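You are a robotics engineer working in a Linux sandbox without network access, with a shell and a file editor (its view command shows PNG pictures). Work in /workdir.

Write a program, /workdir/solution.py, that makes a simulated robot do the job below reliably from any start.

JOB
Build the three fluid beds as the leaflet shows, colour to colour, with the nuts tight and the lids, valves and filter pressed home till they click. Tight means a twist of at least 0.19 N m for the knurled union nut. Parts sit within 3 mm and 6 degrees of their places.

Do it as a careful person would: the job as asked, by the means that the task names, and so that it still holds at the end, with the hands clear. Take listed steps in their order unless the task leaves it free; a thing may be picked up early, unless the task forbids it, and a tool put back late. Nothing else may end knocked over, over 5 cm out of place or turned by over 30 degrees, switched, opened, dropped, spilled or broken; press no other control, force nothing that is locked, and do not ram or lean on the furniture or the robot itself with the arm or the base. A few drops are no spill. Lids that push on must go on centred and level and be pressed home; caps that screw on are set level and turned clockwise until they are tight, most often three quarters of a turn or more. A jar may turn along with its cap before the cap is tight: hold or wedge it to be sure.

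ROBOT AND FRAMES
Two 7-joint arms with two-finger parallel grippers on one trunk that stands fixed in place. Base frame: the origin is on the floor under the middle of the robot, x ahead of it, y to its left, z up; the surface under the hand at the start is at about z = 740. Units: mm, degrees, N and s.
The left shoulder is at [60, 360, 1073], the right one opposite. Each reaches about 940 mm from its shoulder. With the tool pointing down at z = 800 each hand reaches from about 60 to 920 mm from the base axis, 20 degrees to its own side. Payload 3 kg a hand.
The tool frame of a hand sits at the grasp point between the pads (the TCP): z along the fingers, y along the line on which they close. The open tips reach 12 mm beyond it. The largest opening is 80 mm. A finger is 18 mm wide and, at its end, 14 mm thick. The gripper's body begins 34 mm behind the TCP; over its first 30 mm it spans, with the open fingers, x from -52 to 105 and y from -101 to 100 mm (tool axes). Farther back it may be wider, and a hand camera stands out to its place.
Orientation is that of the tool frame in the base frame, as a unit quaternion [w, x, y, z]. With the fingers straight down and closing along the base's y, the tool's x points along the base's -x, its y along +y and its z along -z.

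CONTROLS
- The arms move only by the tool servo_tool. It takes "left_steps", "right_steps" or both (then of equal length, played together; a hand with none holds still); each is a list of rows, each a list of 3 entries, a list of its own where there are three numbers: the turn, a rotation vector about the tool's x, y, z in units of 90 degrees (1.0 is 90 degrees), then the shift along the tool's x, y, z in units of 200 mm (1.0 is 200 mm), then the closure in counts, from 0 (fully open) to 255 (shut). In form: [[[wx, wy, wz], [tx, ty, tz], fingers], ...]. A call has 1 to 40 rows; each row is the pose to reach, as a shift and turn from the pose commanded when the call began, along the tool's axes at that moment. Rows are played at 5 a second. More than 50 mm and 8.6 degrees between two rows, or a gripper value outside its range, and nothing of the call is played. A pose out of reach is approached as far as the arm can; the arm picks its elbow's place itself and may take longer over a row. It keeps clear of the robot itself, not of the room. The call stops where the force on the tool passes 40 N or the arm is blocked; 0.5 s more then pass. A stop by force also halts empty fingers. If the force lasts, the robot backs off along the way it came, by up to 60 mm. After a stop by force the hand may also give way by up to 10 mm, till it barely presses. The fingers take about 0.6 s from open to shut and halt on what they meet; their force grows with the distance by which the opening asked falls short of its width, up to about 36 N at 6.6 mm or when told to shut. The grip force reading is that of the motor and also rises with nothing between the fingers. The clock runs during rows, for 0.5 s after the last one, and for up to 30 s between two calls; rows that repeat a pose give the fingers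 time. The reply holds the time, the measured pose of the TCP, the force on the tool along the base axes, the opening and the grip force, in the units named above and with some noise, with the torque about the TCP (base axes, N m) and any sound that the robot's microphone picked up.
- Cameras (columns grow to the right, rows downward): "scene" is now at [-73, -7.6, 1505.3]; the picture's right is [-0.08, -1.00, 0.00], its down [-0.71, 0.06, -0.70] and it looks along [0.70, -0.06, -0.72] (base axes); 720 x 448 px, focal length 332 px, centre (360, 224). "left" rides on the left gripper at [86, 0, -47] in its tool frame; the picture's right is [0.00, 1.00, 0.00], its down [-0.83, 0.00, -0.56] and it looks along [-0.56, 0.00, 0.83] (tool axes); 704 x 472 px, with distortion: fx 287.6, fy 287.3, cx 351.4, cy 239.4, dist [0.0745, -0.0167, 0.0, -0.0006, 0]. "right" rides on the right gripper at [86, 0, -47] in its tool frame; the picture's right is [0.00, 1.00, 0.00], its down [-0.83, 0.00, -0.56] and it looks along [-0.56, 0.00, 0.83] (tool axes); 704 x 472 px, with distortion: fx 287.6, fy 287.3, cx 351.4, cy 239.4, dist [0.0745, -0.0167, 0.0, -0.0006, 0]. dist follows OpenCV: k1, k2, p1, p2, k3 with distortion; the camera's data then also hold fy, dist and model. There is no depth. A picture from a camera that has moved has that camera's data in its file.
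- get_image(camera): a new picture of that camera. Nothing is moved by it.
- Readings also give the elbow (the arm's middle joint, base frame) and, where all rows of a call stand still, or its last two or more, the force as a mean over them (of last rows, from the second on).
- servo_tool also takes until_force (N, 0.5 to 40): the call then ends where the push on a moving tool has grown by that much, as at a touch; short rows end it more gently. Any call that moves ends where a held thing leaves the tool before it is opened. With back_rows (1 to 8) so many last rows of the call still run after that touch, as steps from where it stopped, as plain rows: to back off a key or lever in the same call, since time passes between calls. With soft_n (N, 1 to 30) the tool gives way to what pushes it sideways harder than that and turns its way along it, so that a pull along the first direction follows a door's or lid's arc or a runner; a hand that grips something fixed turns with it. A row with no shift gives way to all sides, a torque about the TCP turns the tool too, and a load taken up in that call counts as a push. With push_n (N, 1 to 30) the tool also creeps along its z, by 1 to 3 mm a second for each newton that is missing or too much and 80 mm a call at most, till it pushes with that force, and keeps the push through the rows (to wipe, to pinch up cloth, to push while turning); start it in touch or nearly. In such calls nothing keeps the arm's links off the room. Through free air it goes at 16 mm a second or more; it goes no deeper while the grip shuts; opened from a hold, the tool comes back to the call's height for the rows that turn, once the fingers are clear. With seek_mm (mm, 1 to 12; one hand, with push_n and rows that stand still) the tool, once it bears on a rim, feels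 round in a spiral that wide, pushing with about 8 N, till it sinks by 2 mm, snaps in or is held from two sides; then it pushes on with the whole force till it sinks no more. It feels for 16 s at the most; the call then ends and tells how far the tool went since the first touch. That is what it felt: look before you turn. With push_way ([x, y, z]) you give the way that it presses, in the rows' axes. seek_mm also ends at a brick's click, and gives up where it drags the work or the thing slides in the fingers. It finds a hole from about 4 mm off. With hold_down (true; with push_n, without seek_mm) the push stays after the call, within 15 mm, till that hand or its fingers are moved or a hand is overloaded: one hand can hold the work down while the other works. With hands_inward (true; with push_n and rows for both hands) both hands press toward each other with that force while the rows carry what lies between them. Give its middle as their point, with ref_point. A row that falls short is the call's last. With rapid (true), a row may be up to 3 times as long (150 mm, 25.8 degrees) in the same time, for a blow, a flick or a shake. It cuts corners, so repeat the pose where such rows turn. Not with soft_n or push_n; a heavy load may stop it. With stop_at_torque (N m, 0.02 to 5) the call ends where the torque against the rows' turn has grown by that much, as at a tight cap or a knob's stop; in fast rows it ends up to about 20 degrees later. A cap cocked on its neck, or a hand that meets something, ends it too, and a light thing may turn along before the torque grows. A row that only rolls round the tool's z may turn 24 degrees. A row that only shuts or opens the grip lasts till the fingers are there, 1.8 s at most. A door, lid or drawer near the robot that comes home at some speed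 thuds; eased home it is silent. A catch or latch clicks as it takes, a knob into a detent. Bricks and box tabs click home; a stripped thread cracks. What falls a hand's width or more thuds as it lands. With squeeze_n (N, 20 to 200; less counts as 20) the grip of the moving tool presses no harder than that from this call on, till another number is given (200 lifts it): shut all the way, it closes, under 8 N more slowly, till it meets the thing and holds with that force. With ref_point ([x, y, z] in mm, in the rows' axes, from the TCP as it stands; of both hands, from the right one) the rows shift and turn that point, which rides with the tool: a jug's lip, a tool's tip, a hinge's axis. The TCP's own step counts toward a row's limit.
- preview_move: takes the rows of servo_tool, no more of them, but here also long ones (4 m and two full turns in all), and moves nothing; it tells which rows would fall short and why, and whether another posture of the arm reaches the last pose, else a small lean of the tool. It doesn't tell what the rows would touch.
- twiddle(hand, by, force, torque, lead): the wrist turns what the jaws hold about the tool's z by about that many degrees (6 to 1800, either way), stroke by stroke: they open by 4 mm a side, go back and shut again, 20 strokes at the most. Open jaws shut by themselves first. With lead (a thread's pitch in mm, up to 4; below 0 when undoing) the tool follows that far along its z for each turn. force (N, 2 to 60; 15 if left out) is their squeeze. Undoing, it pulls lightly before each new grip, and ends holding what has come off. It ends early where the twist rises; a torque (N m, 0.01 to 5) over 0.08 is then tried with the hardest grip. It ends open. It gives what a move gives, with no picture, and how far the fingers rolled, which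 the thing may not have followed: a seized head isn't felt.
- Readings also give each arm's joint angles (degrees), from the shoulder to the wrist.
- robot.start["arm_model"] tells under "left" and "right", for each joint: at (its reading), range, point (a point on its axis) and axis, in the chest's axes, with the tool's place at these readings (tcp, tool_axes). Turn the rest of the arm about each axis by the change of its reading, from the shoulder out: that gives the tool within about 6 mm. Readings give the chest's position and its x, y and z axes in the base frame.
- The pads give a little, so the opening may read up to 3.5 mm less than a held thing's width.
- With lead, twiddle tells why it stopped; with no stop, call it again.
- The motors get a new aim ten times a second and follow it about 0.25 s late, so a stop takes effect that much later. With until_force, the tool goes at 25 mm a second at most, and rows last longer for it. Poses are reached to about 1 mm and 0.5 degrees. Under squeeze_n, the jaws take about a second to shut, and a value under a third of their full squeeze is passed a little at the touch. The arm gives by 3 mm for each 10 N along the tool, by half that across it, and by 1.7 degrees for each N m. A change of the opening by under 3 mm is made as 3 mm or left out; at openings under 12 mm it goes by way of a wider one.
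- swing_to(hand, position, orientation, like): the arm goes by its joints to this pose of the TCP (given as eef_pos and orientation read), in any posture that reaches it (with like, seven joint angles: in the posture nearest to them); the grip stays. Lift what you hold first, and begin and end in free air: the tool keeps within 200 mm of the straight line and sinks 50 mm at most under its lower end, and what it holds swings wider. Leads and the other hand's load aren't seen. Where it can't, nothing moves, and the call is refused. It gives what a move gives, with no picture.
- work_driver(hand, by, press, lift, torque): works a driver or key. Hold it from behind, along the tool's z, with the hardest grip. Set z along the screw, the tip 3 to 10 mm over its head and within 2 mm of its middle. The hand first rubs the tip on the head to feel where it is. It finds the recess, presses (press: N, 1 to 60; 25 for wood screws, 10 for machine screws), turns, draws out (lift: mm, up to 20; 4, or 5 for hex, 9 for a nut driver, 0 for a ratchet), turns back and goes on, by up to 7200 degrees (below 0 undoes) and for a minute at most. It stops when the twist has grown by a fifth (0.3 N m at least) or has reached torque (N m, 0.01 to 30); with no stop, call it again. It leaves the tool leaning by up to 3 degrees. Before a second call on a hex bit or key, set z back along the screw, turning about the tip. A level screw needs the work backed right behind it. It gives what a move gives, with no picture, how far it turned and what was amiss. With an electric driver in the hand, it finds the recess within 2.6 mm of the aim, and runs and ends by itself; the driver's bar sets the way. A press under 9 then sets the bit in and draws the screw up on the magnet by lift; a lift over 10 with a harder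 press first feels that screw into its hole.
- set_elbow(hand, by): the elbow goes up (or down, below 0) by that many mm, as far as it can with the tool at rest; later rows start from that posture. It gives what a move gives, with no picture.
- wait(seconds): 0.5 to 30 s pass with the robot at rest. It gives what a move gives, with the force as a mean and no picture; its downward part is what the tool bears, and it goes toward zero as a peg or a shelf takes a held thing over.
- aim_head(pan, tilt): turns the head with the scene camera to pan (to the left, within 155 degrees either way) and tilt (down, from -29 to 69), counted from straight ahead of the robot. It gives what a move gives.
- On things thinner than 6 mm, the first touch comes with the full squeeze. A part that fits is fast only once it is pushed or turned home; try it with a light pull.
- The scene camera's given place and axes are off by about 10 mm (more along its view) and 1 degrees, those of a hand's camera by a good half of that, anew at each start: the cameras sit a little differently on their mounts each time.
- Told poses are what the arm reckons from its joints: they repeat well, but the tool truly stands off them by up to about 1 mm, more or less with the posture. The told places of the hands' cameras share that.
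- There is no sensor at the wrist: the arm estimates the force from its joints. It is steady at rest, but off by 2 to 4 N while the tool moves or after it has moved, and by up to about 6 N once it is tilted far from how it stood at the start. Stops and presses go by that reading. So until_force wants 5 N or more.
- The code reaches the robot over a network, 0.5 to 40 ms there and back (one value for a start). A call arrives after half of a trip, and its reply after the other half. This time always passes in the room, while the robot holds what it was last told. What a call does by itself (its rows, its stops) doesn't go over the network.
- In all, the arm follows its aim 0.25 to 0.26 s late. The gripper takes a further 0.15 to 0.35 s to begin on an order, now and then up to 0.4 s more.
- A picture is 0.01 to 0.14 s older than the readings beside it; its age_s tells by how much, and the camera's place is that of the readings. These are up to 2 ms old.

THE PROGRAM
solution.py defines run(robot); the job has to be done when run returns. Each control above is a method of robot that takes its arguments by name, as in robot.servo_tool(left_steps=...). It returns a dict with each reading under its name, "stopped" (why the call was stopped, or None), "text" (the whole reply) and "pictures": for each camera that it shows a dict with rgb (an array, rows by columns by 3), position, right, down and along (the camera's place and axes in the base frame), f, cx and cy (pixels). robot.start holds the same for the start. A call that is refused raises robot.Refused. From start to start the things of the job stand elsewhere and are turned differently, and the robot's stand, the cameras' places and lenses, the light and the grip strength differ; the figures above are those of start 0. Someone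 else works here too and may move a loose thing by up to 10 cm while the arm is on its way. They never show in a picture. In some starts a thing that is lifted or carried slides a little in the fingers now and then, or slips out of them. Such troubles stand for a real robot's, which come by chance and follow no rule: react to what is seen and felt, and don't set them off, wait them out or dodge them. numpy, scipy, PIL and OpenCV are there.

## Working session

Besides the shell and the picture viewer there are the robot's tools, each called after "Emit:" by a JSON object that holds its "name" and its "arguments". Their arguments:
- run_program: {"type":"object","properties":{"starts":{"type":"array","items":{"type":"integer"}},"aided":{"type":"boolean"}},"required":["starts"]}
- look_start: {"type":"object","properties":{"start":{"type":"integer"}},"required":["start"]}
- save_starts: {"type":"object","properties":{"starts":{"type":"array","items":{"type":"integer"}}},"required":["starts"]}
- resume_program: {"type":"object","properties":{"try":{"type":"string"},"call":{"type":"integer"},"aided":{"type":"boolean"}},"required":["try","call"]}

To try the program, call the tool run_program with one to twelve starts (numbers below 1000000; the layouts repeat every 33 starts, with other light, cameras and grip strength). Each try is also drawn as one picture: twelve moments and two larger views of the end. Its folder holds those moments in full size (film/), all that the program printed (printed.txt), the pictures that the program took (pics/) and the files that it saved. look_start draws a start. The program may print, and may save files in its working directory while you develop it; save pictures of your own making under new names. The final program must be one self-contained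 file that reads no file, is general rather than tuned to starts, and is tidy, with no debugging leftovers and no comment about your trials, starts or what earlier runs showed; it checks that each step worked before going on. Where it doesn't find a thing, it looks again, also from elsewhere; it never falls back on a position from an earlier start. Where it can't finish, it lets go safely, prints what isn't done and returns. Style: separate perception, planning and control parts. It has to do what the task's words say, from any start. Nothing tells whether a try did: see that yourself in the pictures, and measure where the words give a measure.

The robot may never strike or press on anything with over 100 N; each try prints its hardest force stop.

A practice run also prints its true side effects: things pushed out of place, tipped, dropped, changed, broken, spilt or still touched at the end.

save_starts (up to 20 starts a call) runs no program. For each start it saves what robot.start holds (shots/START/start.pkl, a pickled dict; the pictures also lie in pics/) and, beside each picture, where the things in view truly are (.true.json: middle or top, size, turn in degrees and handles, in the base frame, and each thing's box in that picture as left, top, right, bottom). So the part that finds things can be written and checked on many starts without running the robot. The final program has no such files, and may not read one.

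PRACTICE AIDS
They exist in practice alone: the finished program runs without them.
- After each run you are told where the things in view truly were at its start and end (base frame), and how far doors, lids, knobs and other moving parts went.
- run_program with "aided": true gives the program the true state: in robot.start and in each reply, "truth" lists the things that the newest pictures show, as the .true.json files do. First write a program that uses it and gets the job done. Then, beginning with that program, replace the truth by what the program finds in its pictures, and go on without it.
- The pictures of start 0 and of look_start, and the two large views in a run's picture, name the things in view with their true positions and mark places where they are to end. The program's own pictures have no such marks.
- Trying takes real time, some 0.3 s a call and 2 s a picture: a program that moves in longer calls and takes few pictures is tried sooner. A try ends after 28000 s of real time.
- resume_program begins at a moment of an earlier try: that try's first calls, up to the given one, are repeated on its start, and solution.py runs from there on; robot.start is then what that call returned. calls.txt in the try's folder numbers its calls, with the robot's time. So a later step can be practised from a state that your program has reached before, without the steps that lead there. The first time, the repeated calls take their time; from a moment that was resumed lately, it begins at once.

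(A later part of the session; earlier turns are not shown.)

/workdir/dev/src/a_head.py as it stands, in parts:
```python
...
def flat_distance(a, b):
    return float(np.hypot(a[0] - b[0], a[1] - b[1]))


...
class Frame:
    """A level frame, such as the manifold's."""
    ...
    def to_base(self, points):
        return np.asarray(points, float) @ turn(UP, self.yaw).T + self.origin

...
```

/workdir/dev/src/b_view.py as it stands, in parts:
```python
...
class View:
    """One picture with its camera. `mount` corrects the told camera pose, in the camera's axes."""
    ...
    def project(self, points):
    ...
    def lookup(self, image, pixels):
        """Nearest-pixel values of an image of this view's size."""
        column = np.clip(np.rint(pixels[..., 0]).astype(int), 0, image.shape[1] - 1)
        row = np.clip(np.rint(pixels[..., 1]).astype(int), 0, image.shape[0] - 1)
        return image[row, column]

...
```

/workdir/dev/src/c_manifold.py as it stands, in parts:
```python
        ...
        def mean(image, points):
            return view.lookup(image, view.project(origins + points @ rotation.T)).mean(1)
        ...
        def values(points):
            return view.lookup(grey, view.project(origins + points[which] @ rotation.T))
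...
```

View /tmp/m.png

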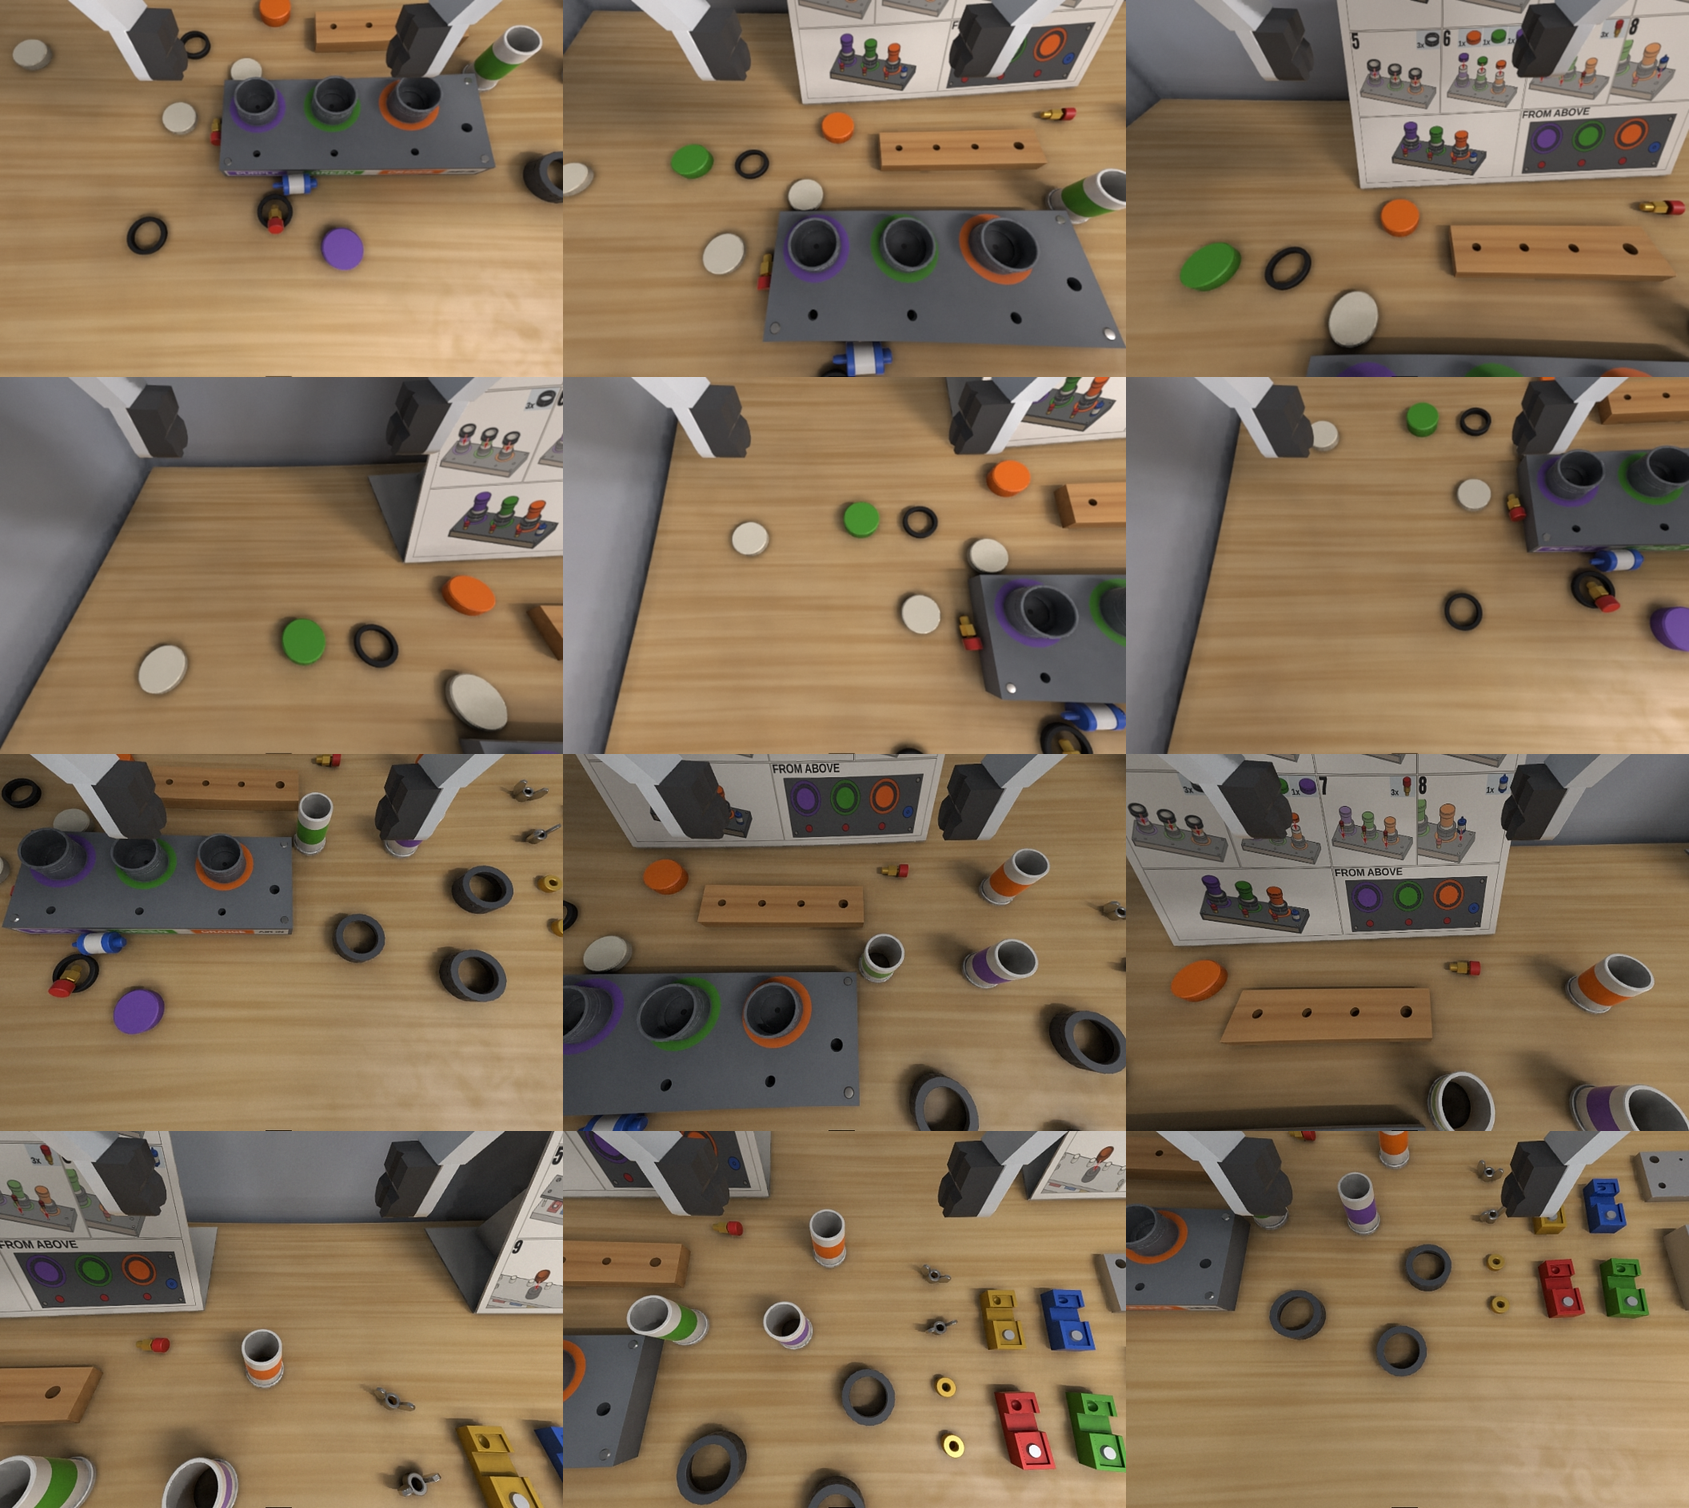

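Emit:
{"name": "run_program", "arguments": {"starts": [3,4,5,6,7,8,9,10], "aided": true}}

```text
start 3: the program ran to its end; ended at 66 s after 55 calls; force stops 0; side effects: none; picture: runs/013_start3/film.png
truly, at the start (base frame, mm): porous disc middle [501.0, 86.0, 745.0], turned -43.0 degrees; sealing ring middle [816.0, 162.0, 744.0], turned -78.0 degrees; powder tube middle [643.0, -273.0, 771.0], turned -3.0 degrees; porous disc middle [673.0, 226.0, 745.0], turned -167.0 degrees; sealing ring middle [704.0, 124.0, 744.0], turned 79.0 degrees; powder tube middle [389.0, -112.0, 771.0], turned -161.0 degrees; porous disc middle [623.0, 332.0, 745.0], turned -62.0 degrees; sealing ring middle [519.0, -51.0, 744.0], turned 0.0 degrees; powder tube middle [508.0, -161.0, 771.0], turned 42.0 degrees; knurled union nut middle [691.0, -445.0, 749.0], turned 134.0 degrees; dust lid middle [592.0, 197.0, 747.0], turned 139.0 degrees; needle valve middle [680.0, 27.0, 748.0], turned -48.0 degrees; knurled union nut middle [535.0, -247.0, 749.0], turned 177.0 degrees; dust lid middle [753.0, 51.0, 747.0], turned -34.0 degrees; needle valve middle [869.0, -337.0, 748.0], turned -145.0 degrees; knurled union nut middle [769.0, -341.0, 749.0], turned 157.0 degrees
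truly, at the end (base frame, mm): porous disc middle [501.0, 86.0, 745.0], turned -43.0 degrees; sealing ring middle [816.0, 162.0, 744.0], turned -78.0 degrees; powder tube middle [643.0, -273.0, 771.0], turned -3.0 degrees; porous disc middle [673.0, 226.0, 745.0], turned -167.0 degrees; sealing ring middle [704.0, 124.0, 744.0], turned 79.0 degrees; powder tube middle [389.0, -112.0, 771.0], turned -161.0 degrees; porous disc middle [623.0, 332.0, 745.0], turned -62.0 degrees; sealing ring middle [519.0, -51.0, 744.0], turned 0.0 degrees; powder tube middle [508.0, -161.0, 771.0], turned 42.0 degrees; knurled union nut middle [691.0, -445.0, 749.0], turned 134.0 degrees; dust lid middle [592.0, 197.0, 747.0], turned 139.0 degrees; needle valve middle [680.0, 27.0, 748.0], turned -48.0 degrees; knurled union nut middle [535.0, -247.0, 749.0], turned 177.0 degrees; dust lid middle [753.0, 51.0, 747.0], turned -34.0 degrees; needle valve middle [869.0, -337.0, 748.0], turned -145.0 degrees; knurled union nut middle [769.0, -341.0, 749.0], turned 157.0 degrees
Frame(origin=array([640., -30., 768.]), yaw=0.0)
Frame(origin=array([628.04310925, -14.97417887, 768.57944827]), yaw=0.10196707136382019) [ 1.680e-01  3.054e+00 -4.703e+00 -2.000e-03 -1.000e-03  4.000e-03] 0.91
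Frame(origin=array([627.67563261, -15.22051424, 768.22262621]), yaw=-0.05787986199153509) [ 4.680e-01 -2.840e-01  7.586e+00 -1.000e-02  2.000e-03  8.000e-03] 0.94

start 4: the program ran to its end; ended at 65 s after 55 calls; force stops 0; side effects: none; picture: runs/013_start4/film.png
truly, at the start (base frame, mm): porous disc middle [715.0, 256.0, 745.0], turned 150.0 degrees; sealing ring middle [506.0, 445.0, 744.0], turned -47.0 degrees; powder tube middle [827.0, -118.0, 771.0], turned -77.0 degrees; porous disc middle [520.0, 223.0, 745.0], turned 162.0 degrees; sealing ring middle [490.0, 84.0, 744.0], turned -36.0 degrees; powder tube middle [426.0, -122.0, 771.0], turned -139.0 degrees; porous disc middle [874.0, 452.0, 745.0], turned 168.0 degrees; sealing ring middle [604.0, 251.0, 744.0], turned 29.0 degrees; powder tube middle [762.0, -232.0, 771.0], turned -7.0 degrees; knurled union nut middle [498.0, -28.0, 749.0], turned 106.0 degrees; dust lid middle [712.0, 149.0, 747.0], turned -126.0 degrees; needle valve middle [699.0, 374.0, 748.0], turned 84.0 degrees; knurled union nut middle [469.0, -325.0, 749.0], turned 134.0 degrees; dust lid middle [897.0, 323.0, 747.0], turned -46.0 degrees; needle valve middle [513.0, -215.0, 748.0], turned 135.0 degrees; knurled union nut middle [549.0, -142.0, 749.0], turned 74.0 degrees
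truly, at the end (base frame, mm): porous disc middle [715.0, 256.0, 745.0], turned 150.0 degrees; sealing ring middle [506.0, 445.0, 744.0], turned -47.0 degrees; porous disc middle [520.0, 223.0, 745.0], turned 162.0 degrees; sealing ring middle [490.0, 84.0, 744.0], turned -36.0 degrees; powder tube middle [426.0, -122.0, 771.0], turned -139.0 degrees; porous disc middle [874.0, 452.0, 745.0], turned 168.0 degrees; sealing ring middle [604.0, 251.0, 744.0], turned 29.0 degrees; powder tube middle [762.0, -232.0, 771.0], turned -7.0 degrees; knurled union nut middle [498.0, -28.0, 749.0], turned 106.0 degrees; dust lid middle [712.0, 149.0, 747.0], turned -126.0 degrees; needle valve middle [699.0, 374.0, 748.0], turned 84.0 degrees; knurled union nut middle [469.0, -325.0, 749.0], turned 134.0 degrees; dust lid middle [897.0, 323.0, 747.0], turned -46.0 degrees; needle valve middle [513.0, -215.0, 748.0], turned 135.0 degrees; knurled union nut middle [549.0, -142.0, 749.0], turned 74.0 degrees; dust lid middle [806.0, 247.0, 747.0], turned -35.0 degrees
Frame(origin=array([610., 102., 768.]), yaw=0.0)
Frame(origin=array([626.83395017,  86.37653789, 767.97870503]), yaw=0.05077033567441603) [-3.514 -0.665 -4.566 -0.011  0.007  0.01 ] 0.9
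Frame(origin=array([625.86471334,  85.395714  , 769.00847808]), yaw=0.12736453409710255) [ 1.6600e-01  1.4220e+00 -1.1981e+01 -8.0000e-03 -1.2000e-02 -3.0000e-03] 0.93

start 5: the program ran to its end; ended at 64 s after 55 calls; force stops 0; side effects: none; picture: runs/013_start5/film.png
truly, at the start (base frame, mm): porous disc middle [572.0, 285.0, 745.0], turned 100.0 degrees; sealing ring middle [859.0, 247.0, 744.0], turned -178.0 degrees; powder tube middle [733.0, -404.0, 771.0], turned 121.0 degrees; porous disc middle [773.0, 216.0, 745.0], turned 80.0 degrees; sealing ring middle [755.0, 315.0, 744.0], turned 129.0 degrees; powder tube middle [684.0, -211.0, 771.0], turned -40.0 degrees; porous disc middle [543.0, 399.0, 745.0], turned 95.0 degrees; sealing ring middle [417.0, 32.0, 744.0], turned -163.0 degrees; powder tube middle [894.0, -430.0, 771.0], turned -98.0 degrees; knurled union nut middle [438.0, -366.0, 749.0], turned 34.0 degrees; dust lid middle [695.0, 57.0, 747.0], turned -41.0 degrees; needle valve middle [455.0, -84.0, 748.0], turned -156.0 degrees; knurled union nut middle [371.0, -147.0, 749.0], turned -97.0 degrees; dust lid middle [675.0, 150.0, 747.0], turned 102.0 degrees; needle valve middle [675.0, 214.0, 748.0], turned -88.0 degrees; knurled union nut middle [474.0, -211.0, 749.0], turned 83.0 degrees
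truly, at the end (base frame, mm): porous disc middle [572.0, 285.0, 745.0], turned 100.0 degrees; sealing ring middle [859.0, 247.0, 744.0], turned -178.0 degrees; powder tube middle [733.0, -404.0, 771.0], turned 121.0 degrees; porous disc middle [773.0, 216.0, 745.0], turned 80.0 degrees; sealing ring middle [755.0, 315.0, 744.0], turned 129.0 degrees; powder tube middle [684.0, -211.0, 771.0], turned -40.0 degrees; porous disc middle [543.0, 399.0, 745.0], turned 95.0 degrees; sealing ring middle [417.0, 32.0, 744.0], turned -163.0 degrees; powder tube middle [894.0, -430.0, 771.0], turned -98.0 degrees; knurled union nut middle [438.0, -366.0, 749.0], turned 34.0 degrees; dust lid middle [695.0, 57.0, 747.0], turned -41.0 degrees; needle valve middle [455.0, -84.0, 748.0], turned -156.0 degrees; knurled union nut middle [371.0, -147.0, 749.0], turned -97.0 degrees; dust lid middle [675.0, 150.0, 747.0], turned 102.0 degrees; needle valve middle [675.0, 214.0, 748.0], turned -88.0 degrees; knurled union nut middle [474.0, -211.0, 749.0], turned 83.0 degrees
Frame(origin=array([640., -12., 768.]), yaw=0.0)
Frame(origin=array([626.28535082, -14.15900467, 767.47182857]), yaw=-0.23613431424722628) [ 1.338e+00  4.032e+00  3.587e+00 -1.700e-02 -5.000e-03  4.000e-03] 0.92
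Frame(origin=array([626.19388859, -14.44561613, 768.10366642]), yaw=0.12942613254092553) [ 5.5780e+00 -2.4120e+00  1.1987e+01 -2.0000e-03 -2.0000e-03 -7.0000e-03] 0.81

start 6: the program ran to its end; ended at 65 s after 55 calls; force stops 0; side effects: none; picture: runs/013_start6/film.png
truly, at the start (base frame, mm): porous disc middle [515.0, 97.0, 745.0], turned -138.0 degrees; sealing ring middle [411.0, 113.0, 744.0], turned -13.0 degrees; powder tube middle [761.0, -228.0, 771.0], turned -17.0 degrees; porous disc middle [641.0, 466.0, 745.0], turned -92.0 degrees; sealing ring middle [840.0, 324.0, 744.0], turned 10.0 degrees; powder tube middle [559.0, -237.0, 771.0], turned -170.0 degrees; porous disc middle [477.0, 345.0, 745.0], turned 178.0 degrees; sealing ring middle [723.0, 246.0, 744.0], turned -3.0 degrees; powder tube middle [469.0, -101.0, 771.0], turned 1.0 degrees; knurled union nut middle [468.0, -375.0, 749.0], turned 138.0 degrees; dust lid middle [695.0, 150.0, 747.0], turned 42.0 degrees; needle valve middle [365.0, 46.0, 748.0], turned -152.0 degrees; knurled union nut middle [448.0, -16.0, 749.0], turned 47.0 degrees; dust lid middle [602.0, 309.0, 747.0], turned -67.0 degrees; needle valve middle [680.0, -146.0, 748.0], turned 175.0 degrees; knurled union nut middle [764.0, -398.0, 749.0], turned -138.0 degrees
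truly, at the end (base frame, mm): porous disc middle [515.0, 97.0, 745.0], turned -138.0 degrees; sealing ring middle [411.0, 113.0, 744.0], turned -13.0 degrees; powder tube middle [761.0, -228.0, 771.0], turned -17.0 degrees; porous disc middle [641.0, 466.0, 745.0], turned -92.0 degrees; sealing ring middle [840.0, 324.0, 744.0], turned 10.0 degrees; powder tube middle [559.0, -237.0, 771.0], turned -170.0 degrees; porous disc middle [477.0, 345.0, 745.0], turned 178.0 degrees; sealing ring middle [723.0, 246.0, 744.0], turned -3.0 degrees; powder tube middle [469.0, -101.0, 771.0], turned 1.0 degrees; knurled union nut middle [468.0, -375.0, 749.0], turned 138.0 degrees; dust lid middle [695.0, 150.0, 747.0], turned 42.0 degrees; needle valve middle [365.0, 46.0, 748.0], turned -152.0 degrees; knurled union nut middle [448.0, -16.0, 749.0], turned 47.0 degrees; dust lid middle [602.0, 309.0, 747.0], turned -67.0 degrees; needle valve middle [680.0, -146.0, 748.0], turned 175.0 degrees; knurled union nut middle [764.0, -398.0, 749.0], turned -138.0 degrees
Frame(origin=array([652.,  54., 768.]), yaw=0.0)
Frame(origin=array([627.75724803,  34.733573  , 768.41253909]), yaw=-0.2284601870504831) [ 4.4100e-01 -2.4890e+00 -1.2649e+01 -5.0000e-03 -4.0000e-03  2.0000e-03] 0.92
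Frame(origin=array([626.22136913,  35.77057485, 768.07091277]), yaw=-0.2064512535768748) [-1.460e+00  1.844e+00  5.465e+00 -1.000e-03 -2.000e-03  3.000e-03] 0.85

start 7: the program ran to its end; ended at 66 s after 55 calls; force stops 0; side effects: none; picture: runs/013_start7/film.png
truly, at the start (base frame, mm): porous disc middle [692.0, 398.0, 745.0], turned 123.0 degrees; sealing ring middle [565.0, 339.0, 744.0], turned 69.0 degrees; powder tube middle [783.0, -365.0, 771.0], turned -88.0 degrees; porous disc middle [433.0, 237.0, 745.0], turned 135.0 degrees; sealing ring middle [676.0, 185.0, 744.0], turned -81.0 degrees; powder tube middle [469.0, -421.0, 771.0], turned -5.0 degrees; porous disc middle [504.0, 156.0, 745.0], turned 104.0 degrees; sealing ring middle [874.0, 238.0, 744.0], turned 142.0 degrees; powder tube middle [410.0, -127.0, 771.0], turned 179.0 degrees; knurled union nut middle [466.0, -239.0, 749.0], turned -112.0 degrees; dust lid middle [742.0, 269.0, 747.0], turned -95.0 degrees; needle valve middle [588.0, 148.0, 748.0], turned 14.0 degrees; knurled union nut middle [677.0, -444.0, 749.0], turned 81.0 degrees; dust lid middle [881.0, 316.0, 747.0], turned 110.0 degrees; needle valve middle [763.0, -268.0, 748.0], turned 104.0 degrees; knurled union nut middle [655.0, -227.0, 749.0], turned -145.0 degrees
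truly, at the end (base frame, mm): porous disc middle [692.0, 398.0, 745.0], turned 123.0 degrees; sealing ring middle [565.0, 339.0, 744.0], turned 69.0 degrees; powder tube middle [783.0, -365.0, 771.0], turned -88.0 degrees; porous disc middle [433.0, 237.0, 745.0], turned 135.0 degrees; sealing ring middle [676.0, 185.0, 744.0], turned -81.0 degrees; powder tube middle [469.0, -421.0, 771.0], turned -5.0 degrees; porous disc middle [504.0, 156.0, 745.0], turned 104.0 degrees; sealing ring middle [874.0, 238.0, 744.0], turned 142.0 degrees; powder tube middle [410.0, -127.0, 771.0], turned 179.0 degrees; knurled union nut middle [466.0, -239.0, 749.0], turned -112.0 degrees; dust lid middle [742.0, 269.0, 747.0], turned -95.0 degrees; needle valve middle [588.0, 148.0, 748.0], turned 14.0 degrees; knurled union nut middle [677.0, -444.0, 749.0], turned 81.0 degrees; dust lid middle [881.0, 316.0, 747.0], turned 110.0 degrees; needle valve middle [763.0, -268.0, 748.0], turned 104.0 degrees; knurled union nut middle [655.0, -227.0, 749.0], turned -145.0 degrees
Frame(origin=array([610., -30., 768.]), yaw=0.0)
Frame(origin=array([627.03726976, -15.23624889, 768.51579772]), yaw=-0.017820279709274335) [ 3.954e+00 -8.970e-01  4.469e+00  1.000e-03 -1.000e-03  1.000e-03] 0.93
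Frame(origin=array([627.78971919, -15.46233678, 768.34578578]), yaw=-0.08575292879266644) [-7.260e-01 -2.326e+00 -6.215e+00 -1.000e-03  2.000e-03 -6.000e-03] 0.93

start 8: the program ran to its end; ended at 66 s after 55 calls; force stops 0; side effects: none; picture: runs/013_start8/film.png
truly, at the start (base frame, mm): porous disc middle [550.0, 242.0, 745.0], turned 63.0 degrees; sealing ring middle [669.0, 304.0, 744.0], turned 169.0 degrees; powder tube middle [488.0, -42.0, 771.0], turned 64.0 degrees; porous disc middle [743.0, 434.0, 745.0], turned -74.0 degrees; sealing ring middle [612.0, 394.0, 744.0], turned 86.0 degrees; powder tube middle [602.0, -437.0, 771.0], turned -30.0 degrees; porous disc middle [718.0, 83.0, 745.0], turned -164.0 degrees; sealing ring middle [641.0, 212.0, 744.0], turned 127.0 degrees; powder tube middle [409.0, -365.0, 771.0], turned -97.0 degrees; knurled union nut middle [380.0, -198.0, 749.0], turned 35.0 degrees; dust lid middle [792.0, 94.0, 747.0], turned -160.0 degrees; needle valve middle [691.0, 17.0, 748.0], turned -14.0 degrees; knurled union nut middle [733.0, -352.0, 749.0], turned -62.0 degrees; dust lid middle [842.0, 296.0, 747.0], turned 38.0 degrees; needle valve middle [719.0, 204.0, 748.0], turned -77.0 degrees; knurled union nut middle [664.0, -262.0, 749.0], turned 84.0 degrees
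truly, at the end (base frame, mm): porous disc middle [550.0, 242.0, 745.0], turned 63.0 degrees; sealing ring middle [669.0, 304.0, 744.0], turned 169.0 degrees; powder tube middle [488.0, -42.0, 771.0], turned 64.0 degrees; porous disc middle [743.0, 434.0, 745.0], turned -74.0 degrees; sealing ring middle [612.0, 394.0, 744.0], turned 86.0 degrees; powder tube middle [602.0, -437.0, 771.0], turned -30.0 degrees; porous disc middle [718.0, 83.0, 745.0], turned -164.0 degrees; sealing ring middle [641.0, 212.0, 744.0], turned 127.0 degrees; powder tube middle [409.0, -365.0, 771.0], turned -97.0 degrees; knurled union nut middle [380.0, -198.0, 749.0], turned 35.0 degrees; dust lid middle [792.0, 94.0, 747.0], turned -160.0 degrees; needle valve middle [691.0, 17.0, 748.0], turned -14.0 degrees; knurled union nut middle [733.0, -352.0, 749.0], turned -62.0 degrees; dust lid middle [842.0, 296.0, 747.0], turned 38.0 degrees; needle valve middle [719.0, 204.0, 748.0], turned -77.0 degrees; knurled union nut middle [664.0, -262.0, 749.0], turned 84.0 degrees
Frame(origin=array([622.,   0., 768.]), yaw=0.0)
Frame(origin=array([626.97473882, -14.4185422 , 767.94043358]), yaw=0.04914501281723581) [ 5.640e+00  6.050e-01  5.598e+00 -1.500e-02 -4.000e-03 -5.000e-03] 0.79
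Frame(origin=array([626.25036162, -14.42837791, 768.63402778]), yaw=0.07453131001948896) [-1.171  1.224  3.131 -0.011 -0.006 -0.007] 0.94

start 9: the program ran to its end; ended at 66 s after 55 calls; force stops 0; side effects: none; picture: runs/013_start9/film.png
truly, at the start (base frame, mm): porous disc middle [426.0, 239.0, 745.0], turned 43.0 degrees; sealing ring middle [533.0, 104.0, 744.0], turned 104.0 degrees; powder tube middle [647.0, -246.0, 771.0], turned -47.0 degrees; porous disc middle [677.0, 466.0, 745.0], turned -91.0 degrees; sealing ring middle [789.0, 122.0, 744.0], turned -140.0 degrees; powder tube middle [903.0, -304.0, 771.0], turned -169.0 degrees; porous disc middle [517.0, 196.0, 745.0], turned 150.0 degrees; sealing ring middle [757.0, 354.0, 744.0], turned -160.0 degrees; powder tube middle [452.0, -114.0, 771.0], turned 102.0 degrees; knurled union nut middle [491.0, 20.0, 749.0], turned -102.0 degrees; dust lid middle [922.0, 291.0, 747.0], turned 129.0 degrees; needle valve middle [720.0, 259.0, 748.0], turned 32.0 degrees; knurled union nut middle [687.0, -404.0, 749.0], turned -5.0 degrees; dust lid middle [644.0, 264.0, 747.0], turned 61.0 degrees; needle valve middle [842.0, 28.0, 748.0], turned -26.0 degrees; knurled union nut middle [808.0, -373.0, 749.0], turned -35.0 degrees
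truly, at the end (base frame, mm): porous disc middle [426.0, 239.0, 745.0], turned 43.0 degrees; sealing ring middle [533.0, 104.0, 744.0], turned 104.0 degrees; powder tube middle [647.0, -246.0, 771.0], turned -47.0 degrees; porous disc middle [677.0, 466.0, 745.0], turned -91.0 degrees; sealing ring middle [789.0, 122.0, 744.0], turned -140.0 degrees; powder tube middle [903.0, -304.0, 771.0], turned -169.0 degrees; porous disc middle [517.0, 196.0, 745.0], turned 150.0 degrees; sealing ring middle [757.0, 354.0, 744.0], turned -160.0 degrees; powder tube middle [452.0, -114.0, 771.0], turned 102.0 degrees; knurled union nut middle [491.0, 20.0, 749.0], turned -102.0 degrees; dust lid middle [922.0, 291.0, 747.0], turned 129.0 degrees; needle valve middle [720.0, 259.0, 748.0], turned 32.0 degrees; knurled union nut middle [687.0, -404.0, 749.0], turned -5.0 degrees; dust lid middle [644.0, 264.0, 747.0], turned 61.0 degrees; needle valve middle [842.0, 28.0, 748.0], turned -26.0 degrees; knurled union nut middle [808.0, -373.0, 749.0], turned -35.0 degrees
Frame(origin=array([688.,  42., 768.]), yaw=0.0)
Frame(origin=array([676.46407478,  33.67372004, 768.45705921]), yaw=0.0006944601294226731) [-9.740e-01  3.862e+00  6.880e+00  0.000e+00  8.000e-03 -2.000e-03] 0.91
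noholes
Frame(origin=array([677.71745198,  35.27349812, 768.84393363]), yaw=0.12068510350094182) [ 4.3520e+00 -1.0190e+00  1.7282e+01 -4.0000e-03 -0.0000e+00 -1.8000e-02] 0.87

start 10: the program ran to its end; ended at 68 s after 55 calls; force stops 0; side effects: none; picture: runs/013_start10/film.png
truly, at the start (base frame, mm): porous disc middle [544.0, 380.0, 745.0], turned 24.0 degrees; sealing ring middle [715.0, 59.0, 744.0], turned -36.0 degrees; powder tube middle [516.0, -141.0, 771.0], turned 139.0 degrees; porous disc middle [779.0, 163.0, 745.0], turned -12.0 degrees; sealing ring middle [488.0, -9.0, 744.0], turned -71.0 degrees; powder tube middle [626.0, -423.0, 771.0], turned -35.0 degrees; porous disc middle [540.0, 204.0, 745.0], turned -120.0 degrees; sealing ring middle [787.0, 326.0, 744.0], turned 168.0 degrees; powder tube middle [937.0, -318.0, 771.0], turned 108.0 degrees; knurled union nut middle [764.0, -306.0, 749.0], turned 1.0 degrees; dust lid middle [509.0, 93.0, 747.0], turned 178.0 degrees; needle valve middle [899.0, 237.0, 748.0], turned 49.0 degrees; knurled union nut middle [606.0, -248.0, 749.0], turned 21.0 degrees; dust lid middle [694.0, -17.0, 747.0], turned 95.0 degrees; needle valve middle [674.0, 144.0, 748.0], turned -83.0 degrees; knurled union nut middle [852.0, -320.0, 749.0], turned 128.0 degrees
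truly, at the end (base frame, mm): porous disc middle [544.0, 380.0, 745.0], turned 24.0 degrees; sealing ring middle [715.0, 59.0, 744.0], turned -36.0 degrees; powder tube middle [516.0, -141.0, 771.0], turned 139.0 degrees; porous disc middle [779.0, 163.0, 745.0], turned -12.0 degrees; sealing ring middle [488.0, -9.0, 744.0], turned -71.0 degrees; powder tube middle [626.0, -423.0, 771.0], turned -35.0 degrees; porous disc middle [540.0, 204.0, 745.0], turned -120.0 degrees; sealing ring middle [787.0, 326.0, 744.0], turned 168.0 degrees; powder tube middle [937.0, -318.0, 771.0], turned 108.0 degrees; knurled union nut middle [764.0, -306.0, 749.0], turned 1.0 degrees; dust lid middle [509.0, 93.0, 747.0], turned 178.0 degrees; needle valve middle [899.0, 237.0, 748.0], turned 49.0 degrees; knurled union nut middle [606.0, -248.0, 749.0], turned 21.0 degrees; dust lid middle [694.0, -17.0, 747.0], turned 95.0 degrees; needle valve middle [674.0, 144.0, 748.0], turned -83.0 degrees; knurled union nut middle [852.0, -320.0, 749.0], turned 128.0 degrees
Frame(origin=array([622.,  -6., 768.]), yaw=0.0)
Frame(origin=array([626.18954579, -13.84337328, 767.76148761]), yaw=0.06138839508378144) [ 1.743e+00 -7.570e-01 -3.002e+00 -1.000e-02  2.000e-03 -1.000e-03] 0.89
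Frame(origin=array([626.1130649 , -14.17544143, 768.96986239]), yaw=-0.03525894527787528) [4.720e-01 9.460e-01 4.031e+00 8.000e-03 9.000e-03 2.000e-03] 0.87
```

```bash
cd /workdir
cat > dev/load.py <<'EOF'
import pickle, glob, sys, time, numpy as np, cv2
np.set_printoptions(precision=2,suppress=True,linewidth=170)
def source(skip=('zz',)):
    g={'__name__':'sol'}
    import types; m=types.ModuleType('sol'); sys.modules['sol']=m
    for f in open('/workdir/dev/order.txt').read().split():
        exec(compile(open(f'/workdir/dev/src/{f}.py').read(),f'/workdir/dev/src/{f}.py','exec'),m.__dict__)
    return m
def rec(n):
    return pickle.load(open(glob.glob(f'/workdir/runs/01[2-4]_start{n}/rec.pkl')[0],'rb'))
def views(S,R):
    cal={r['side']:r for r in R if r['tag']=='calib'}
    V=[S.View(r['pic'],cal[r['side']]['mount'],r['tool']) for r in R if r['tag'] in('cal','survey')]
    fr=S.Frame((cal['left']['frame'][0]+cal['right']['frame'][0])/2,(cal['left']['frame'][1]+cal['right']['frame'][1])/2)
    T={}
    for r in R:
        for t in r.get('truth') or []: T[(t['name'],tuple(np.round(np.array(t['centre'])/4)))]=t
    return V,fr,list(T.values())
EOF
echo "a_head b_view b2_colour d_parts c_manifold e_reach g_arm" > dev/order.txt
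cd dev && python - <<'EOF'
from load import *
S=source()
R=rec(0); print(R[1]['truth'][0]); print([t for r in R for t in r.get('truth') or [] if t['name']=='air filter'][:1])
ims=[]
for n in [0,1,3,4,5,6,7,8,9,10]:
    V,fr,T=views(S,rec(n))
    o=np.array([round((fr.origin[0]-27)/50)*50+27,round((fr.origin[1]+15)/50)*50-15,0])
    print(n,[(t['name'][:7],(np.array(t['centre'])-o).round().tolist()) for t in T if t['name'] in('air filter','valve holder','fluid bed leaflet')])
    xs=np.arange(420,-450,-2.5); ys=np.arange(600,-700,-2.5)
    P=np.stack(np.broadcast_arrays(xs[:,None]+o[0],ys[None]+o[1],746.),-1)
    best=np.zeros(P.shape[:2]); im=np.zeros(P.shape,np.uint8)
    for v in V:
        px=v.project(P); d=v.place-P; w=(d[...,2]/np.linalg.norm(d,axis=-1))*v.lookup(v.clear,px)
        m=w>best; im[m]=v.lookup(v.rgb,px)[m]; best=np.maximum(best,w)
    cv2.putText(im,str(n),(5,20),0,.7,(255,255,0),2); ims.append(im)
ims+=[ims[0]*0]*2
cv2.imwrite('/tmp/m.png',np.vstack([np.hstack(ims[i:i+3]) for i in range(0,12,3)])[...,::-1])
EOF
```

```text
{'name': 'porous disc', 'centre': [746.0, 100.0, 745.0], 'size': [45.0, 45.0, 10.0], 'yaw': 138.0, 'tilt': 0, 'foot_top_z': [740.0, 750.0]}
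[{'name': 'air filter', 'centre': [578.0, 33.0, 753.0], 'size': [26.0, 26.0, 55.0], 'yaw': -86.0, 'tilt': 90, 'foot_top_z': [740.0, 766.0]}]
0 [('air fil', [-99.0, 48.0, 753.0]), ('valve h', [133.0, -88.0, 749.0]), ('fluid b', [332.0, -75.0, 873.0])]
1 [('air fil', [97.0, -23.0, 753.0]), ('valve h', [139.0, -88.0, 749.0]), ('fluid b', [306.0, -133.0, 873.0])]
3 [('air fil', [-30.0, -396.0, 753.0]), ('valve h', [133.0, -88.0, 749.0]), ('fluid b', [331.0, -60.0, 873.0])]
4 [('air fil', [133.0, -412.0, 753.0]), ('valve h', [133.0, -88.0, 749.0]), ('fluid b', [341.0, -31.0, 873.0])]
5 [('air fil', [91.0, -41.0, 753.0]), ('valve h', [133.0, -88.0, 749.0]), ('fluid b', [337.0, -20.0, 873.0])]
6 [('air fil', [47.0, -321.0, 753.0]), ('valve h', [133.0, -88.0, 749.0]), ('fluid b', [312.0, -20.0, 873.0])]
7 [('air fil', [-42.0, -346.0, 753.0]), ('valve h', [133.0, -88.0, 749.0]), ('fluid b', [300.0, -23.0, 873.0])]
8 [('air fil', [167.0, -132.0, 753.0]), ('valve h', [118.0, -123.0, 749.0]), ('fluid b', [331.0, -48.0, 873.0])]
9 [('air fil', [72.0, -80.0, 753.0]), ('valve h', [118.0, -84.0, 749.0]), ('fluid b', [332.0, -23.0, 873.0])]
10 [('valve h', [133.0, -88.0, 749.0]), ('fluid b', [325.0, -2.0, 873.0]), ('air fil', [101.0, -411.0, 753.0])]
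```

View /tmp/m.png

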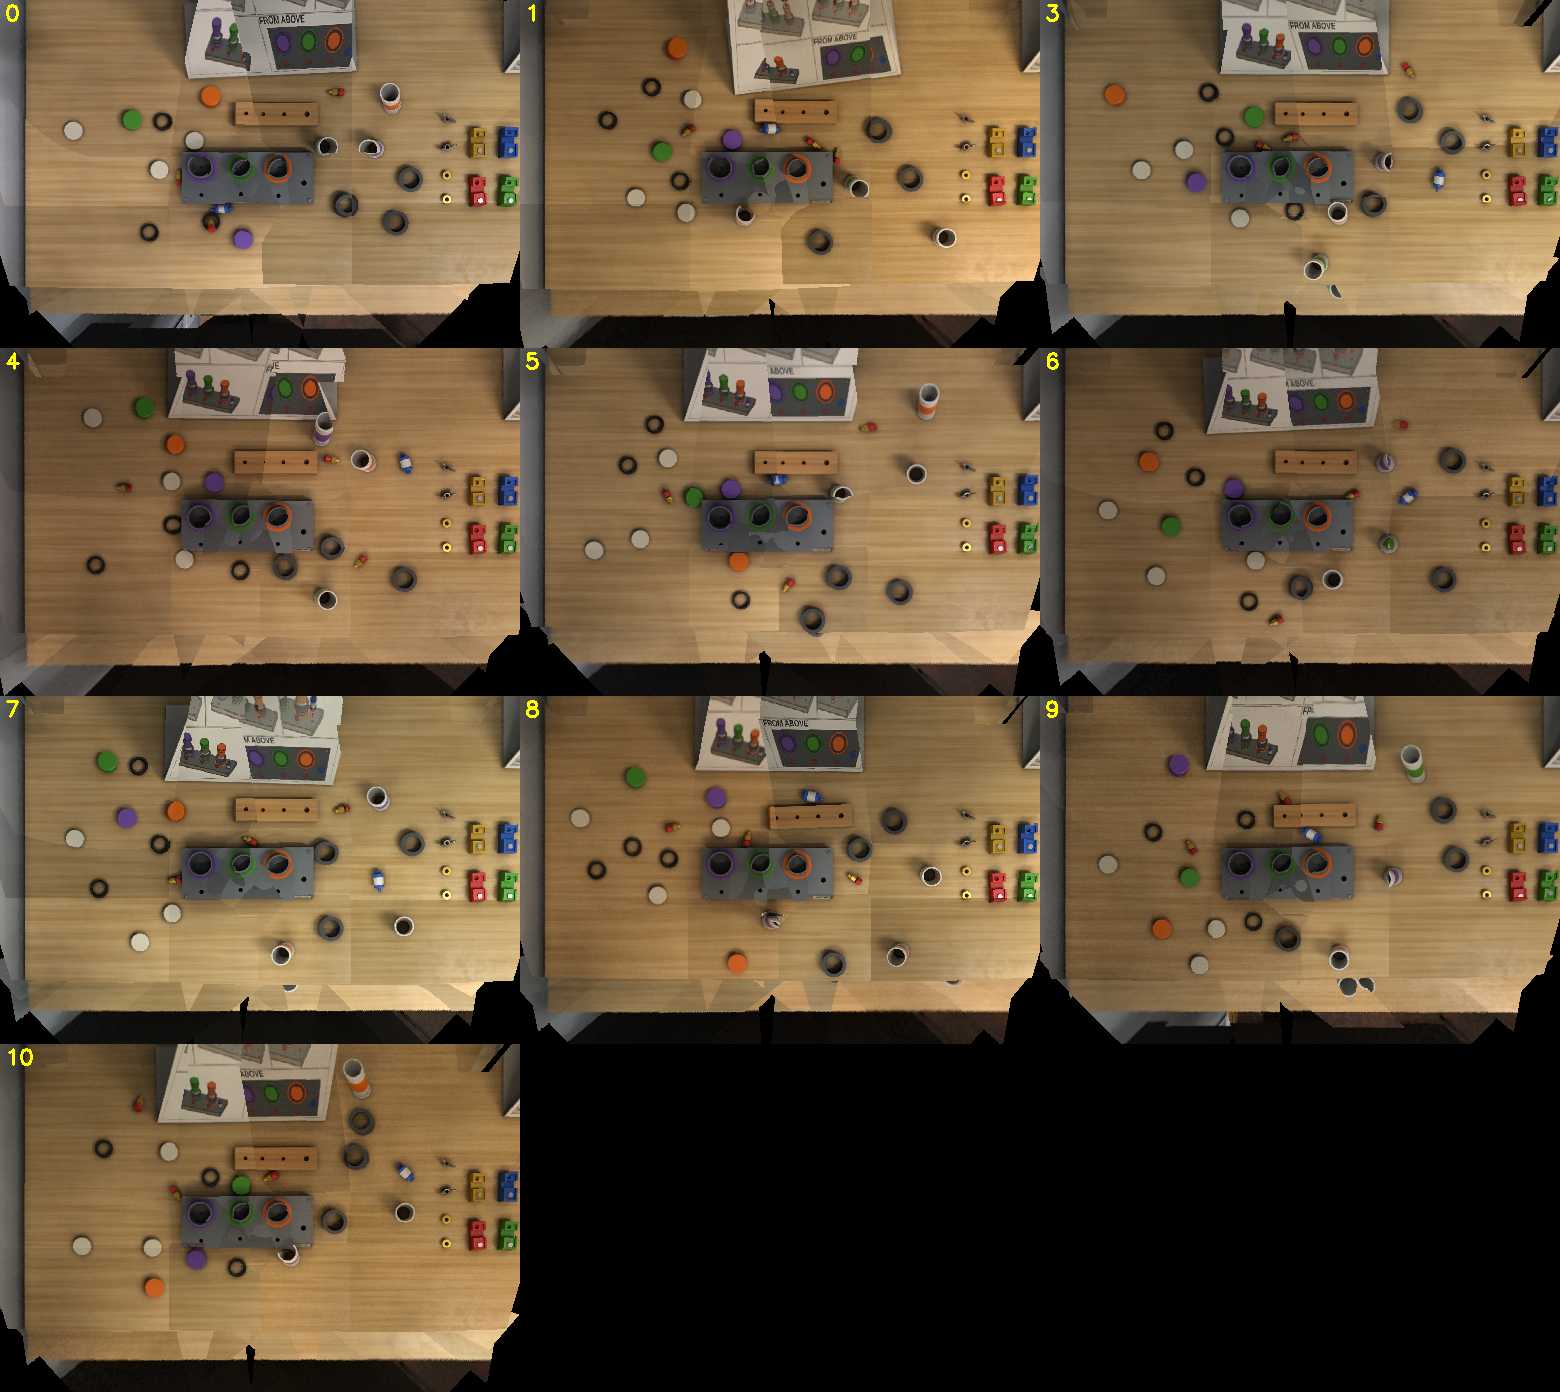

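```bash
cd /workdir
cd dev && python - <<'EOF'
from load import *
S=source()
ims=[]
for n in [0,3,7]:
    V,fr,T=views(S,rec(n))
    t=[t for t in T if t['name']=='valve holder'][0]; print(t)
    f=S.Frame(np.array(t['centre'])+[0,0,9],0)
    xs=np.arange(40,-40,-.25); ys=np.arange(120,-120,-.25)
    P=f.to_base(np.stack(np.broadcast_arrays(xs[:,None],ys[None],0.),-1))
    v=min(V,key=lambda v:S.flat_distance(v.place,f.origin))
    px=v.project(P).astype(np.float32); im=cv2.remap(v.rgb,px[...,0],px[...,1],cv2.INTER_CUBIC); ims.append(im)
    g=im.mean(2); k,l,st,c=cv2.connectedComponentsWithStats((g<.55*np.median(g)).astype(np.uint8))
    print([(round(40-c[i][1]/4,1),round(120-c[i][0]/4,1),round((st[i,4]/np.pi)**.5/4,1)) for i in range(1,k) if 300<st[i,4]<3000])
# close-ups of parts
R=pickle.load(open('../runs/004_start2/shots.pkl','rb')); print([(i,r['tag']) for i,r in enumerate(R)][12:])
cv2.imwrite('/tmp/m.png',np.vstack(ims)[...,::-1])
EOF
```

```text
{'name': 'valve holder', 'centre': [810.0, -103.0, 749.0], 'size': [206.0, 53.0, 18.0], 'yaw': -90.0, 'tilt': 0, 'foot_top_z': [740.0, 758.0]}
[]
{'name': 'valve holder', 'centre': [760.0, -103.0, 749.0], 'size': [206.0, 53.0, 18.0], 'yaw': -90.0, 'tilt': 0, 'foot_top_z': [740.0, 758.0]}
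[(np.float64(0.7), np.float64(-77.3), np.float64(5.8)), (np.float64(1.1), np.float64(27.9), np.float64(4.5)), (np.float64(1.0), np.float64(77.9), np.float64(4.5)), (np.float64(1.0), np.float64(-22.2), np.float64(4.5)), (np.float64(-7.8), np.float64(119.0), np.float64(3.6))]
{'name': 'valve holder', 'centre': [760.0, -103.0, 749.0], 'size': [206.0, 53.0, 18.0], 'yaw': -90.0, 'tilt': 0, 'foot_top_z': [740.0, 758.0]}
[(np.float64(0.4), np.float64(-77.8), np.float64(5.9)), (np.float64(0.7), np.float64(77.4), np.float64(4.4)), (np.float64(0.6), np.float64(27.3), np.float64(4.5)), (np.float64(0.6), np.float64(-22.7), np.float64(4.5))]
[(12, 'man'), (13, 'man'), (14, 'disc'), (15, 'disc'), (16, 'disc'), (17, 'ring'), (18, 'ring'), (19, 'ring'), (20, 'lid'), (21, 'lid'), (22, 'lid'), (23, 'valve'), (24, 'valve'), (25, 'valve'), (26, 'tube'), (27, 'tube'), (28, 'tube'), (29, 'filter'), (30, 'filter'), (31, 'filter'), (32, 'nut'), (33, 'nut'), (34, 'nut'), (35, 'valve'), (36, 'valve'), (37, 'valve'), (38, 'hand'), (39, 'hand'), (40, 'hand')]
```

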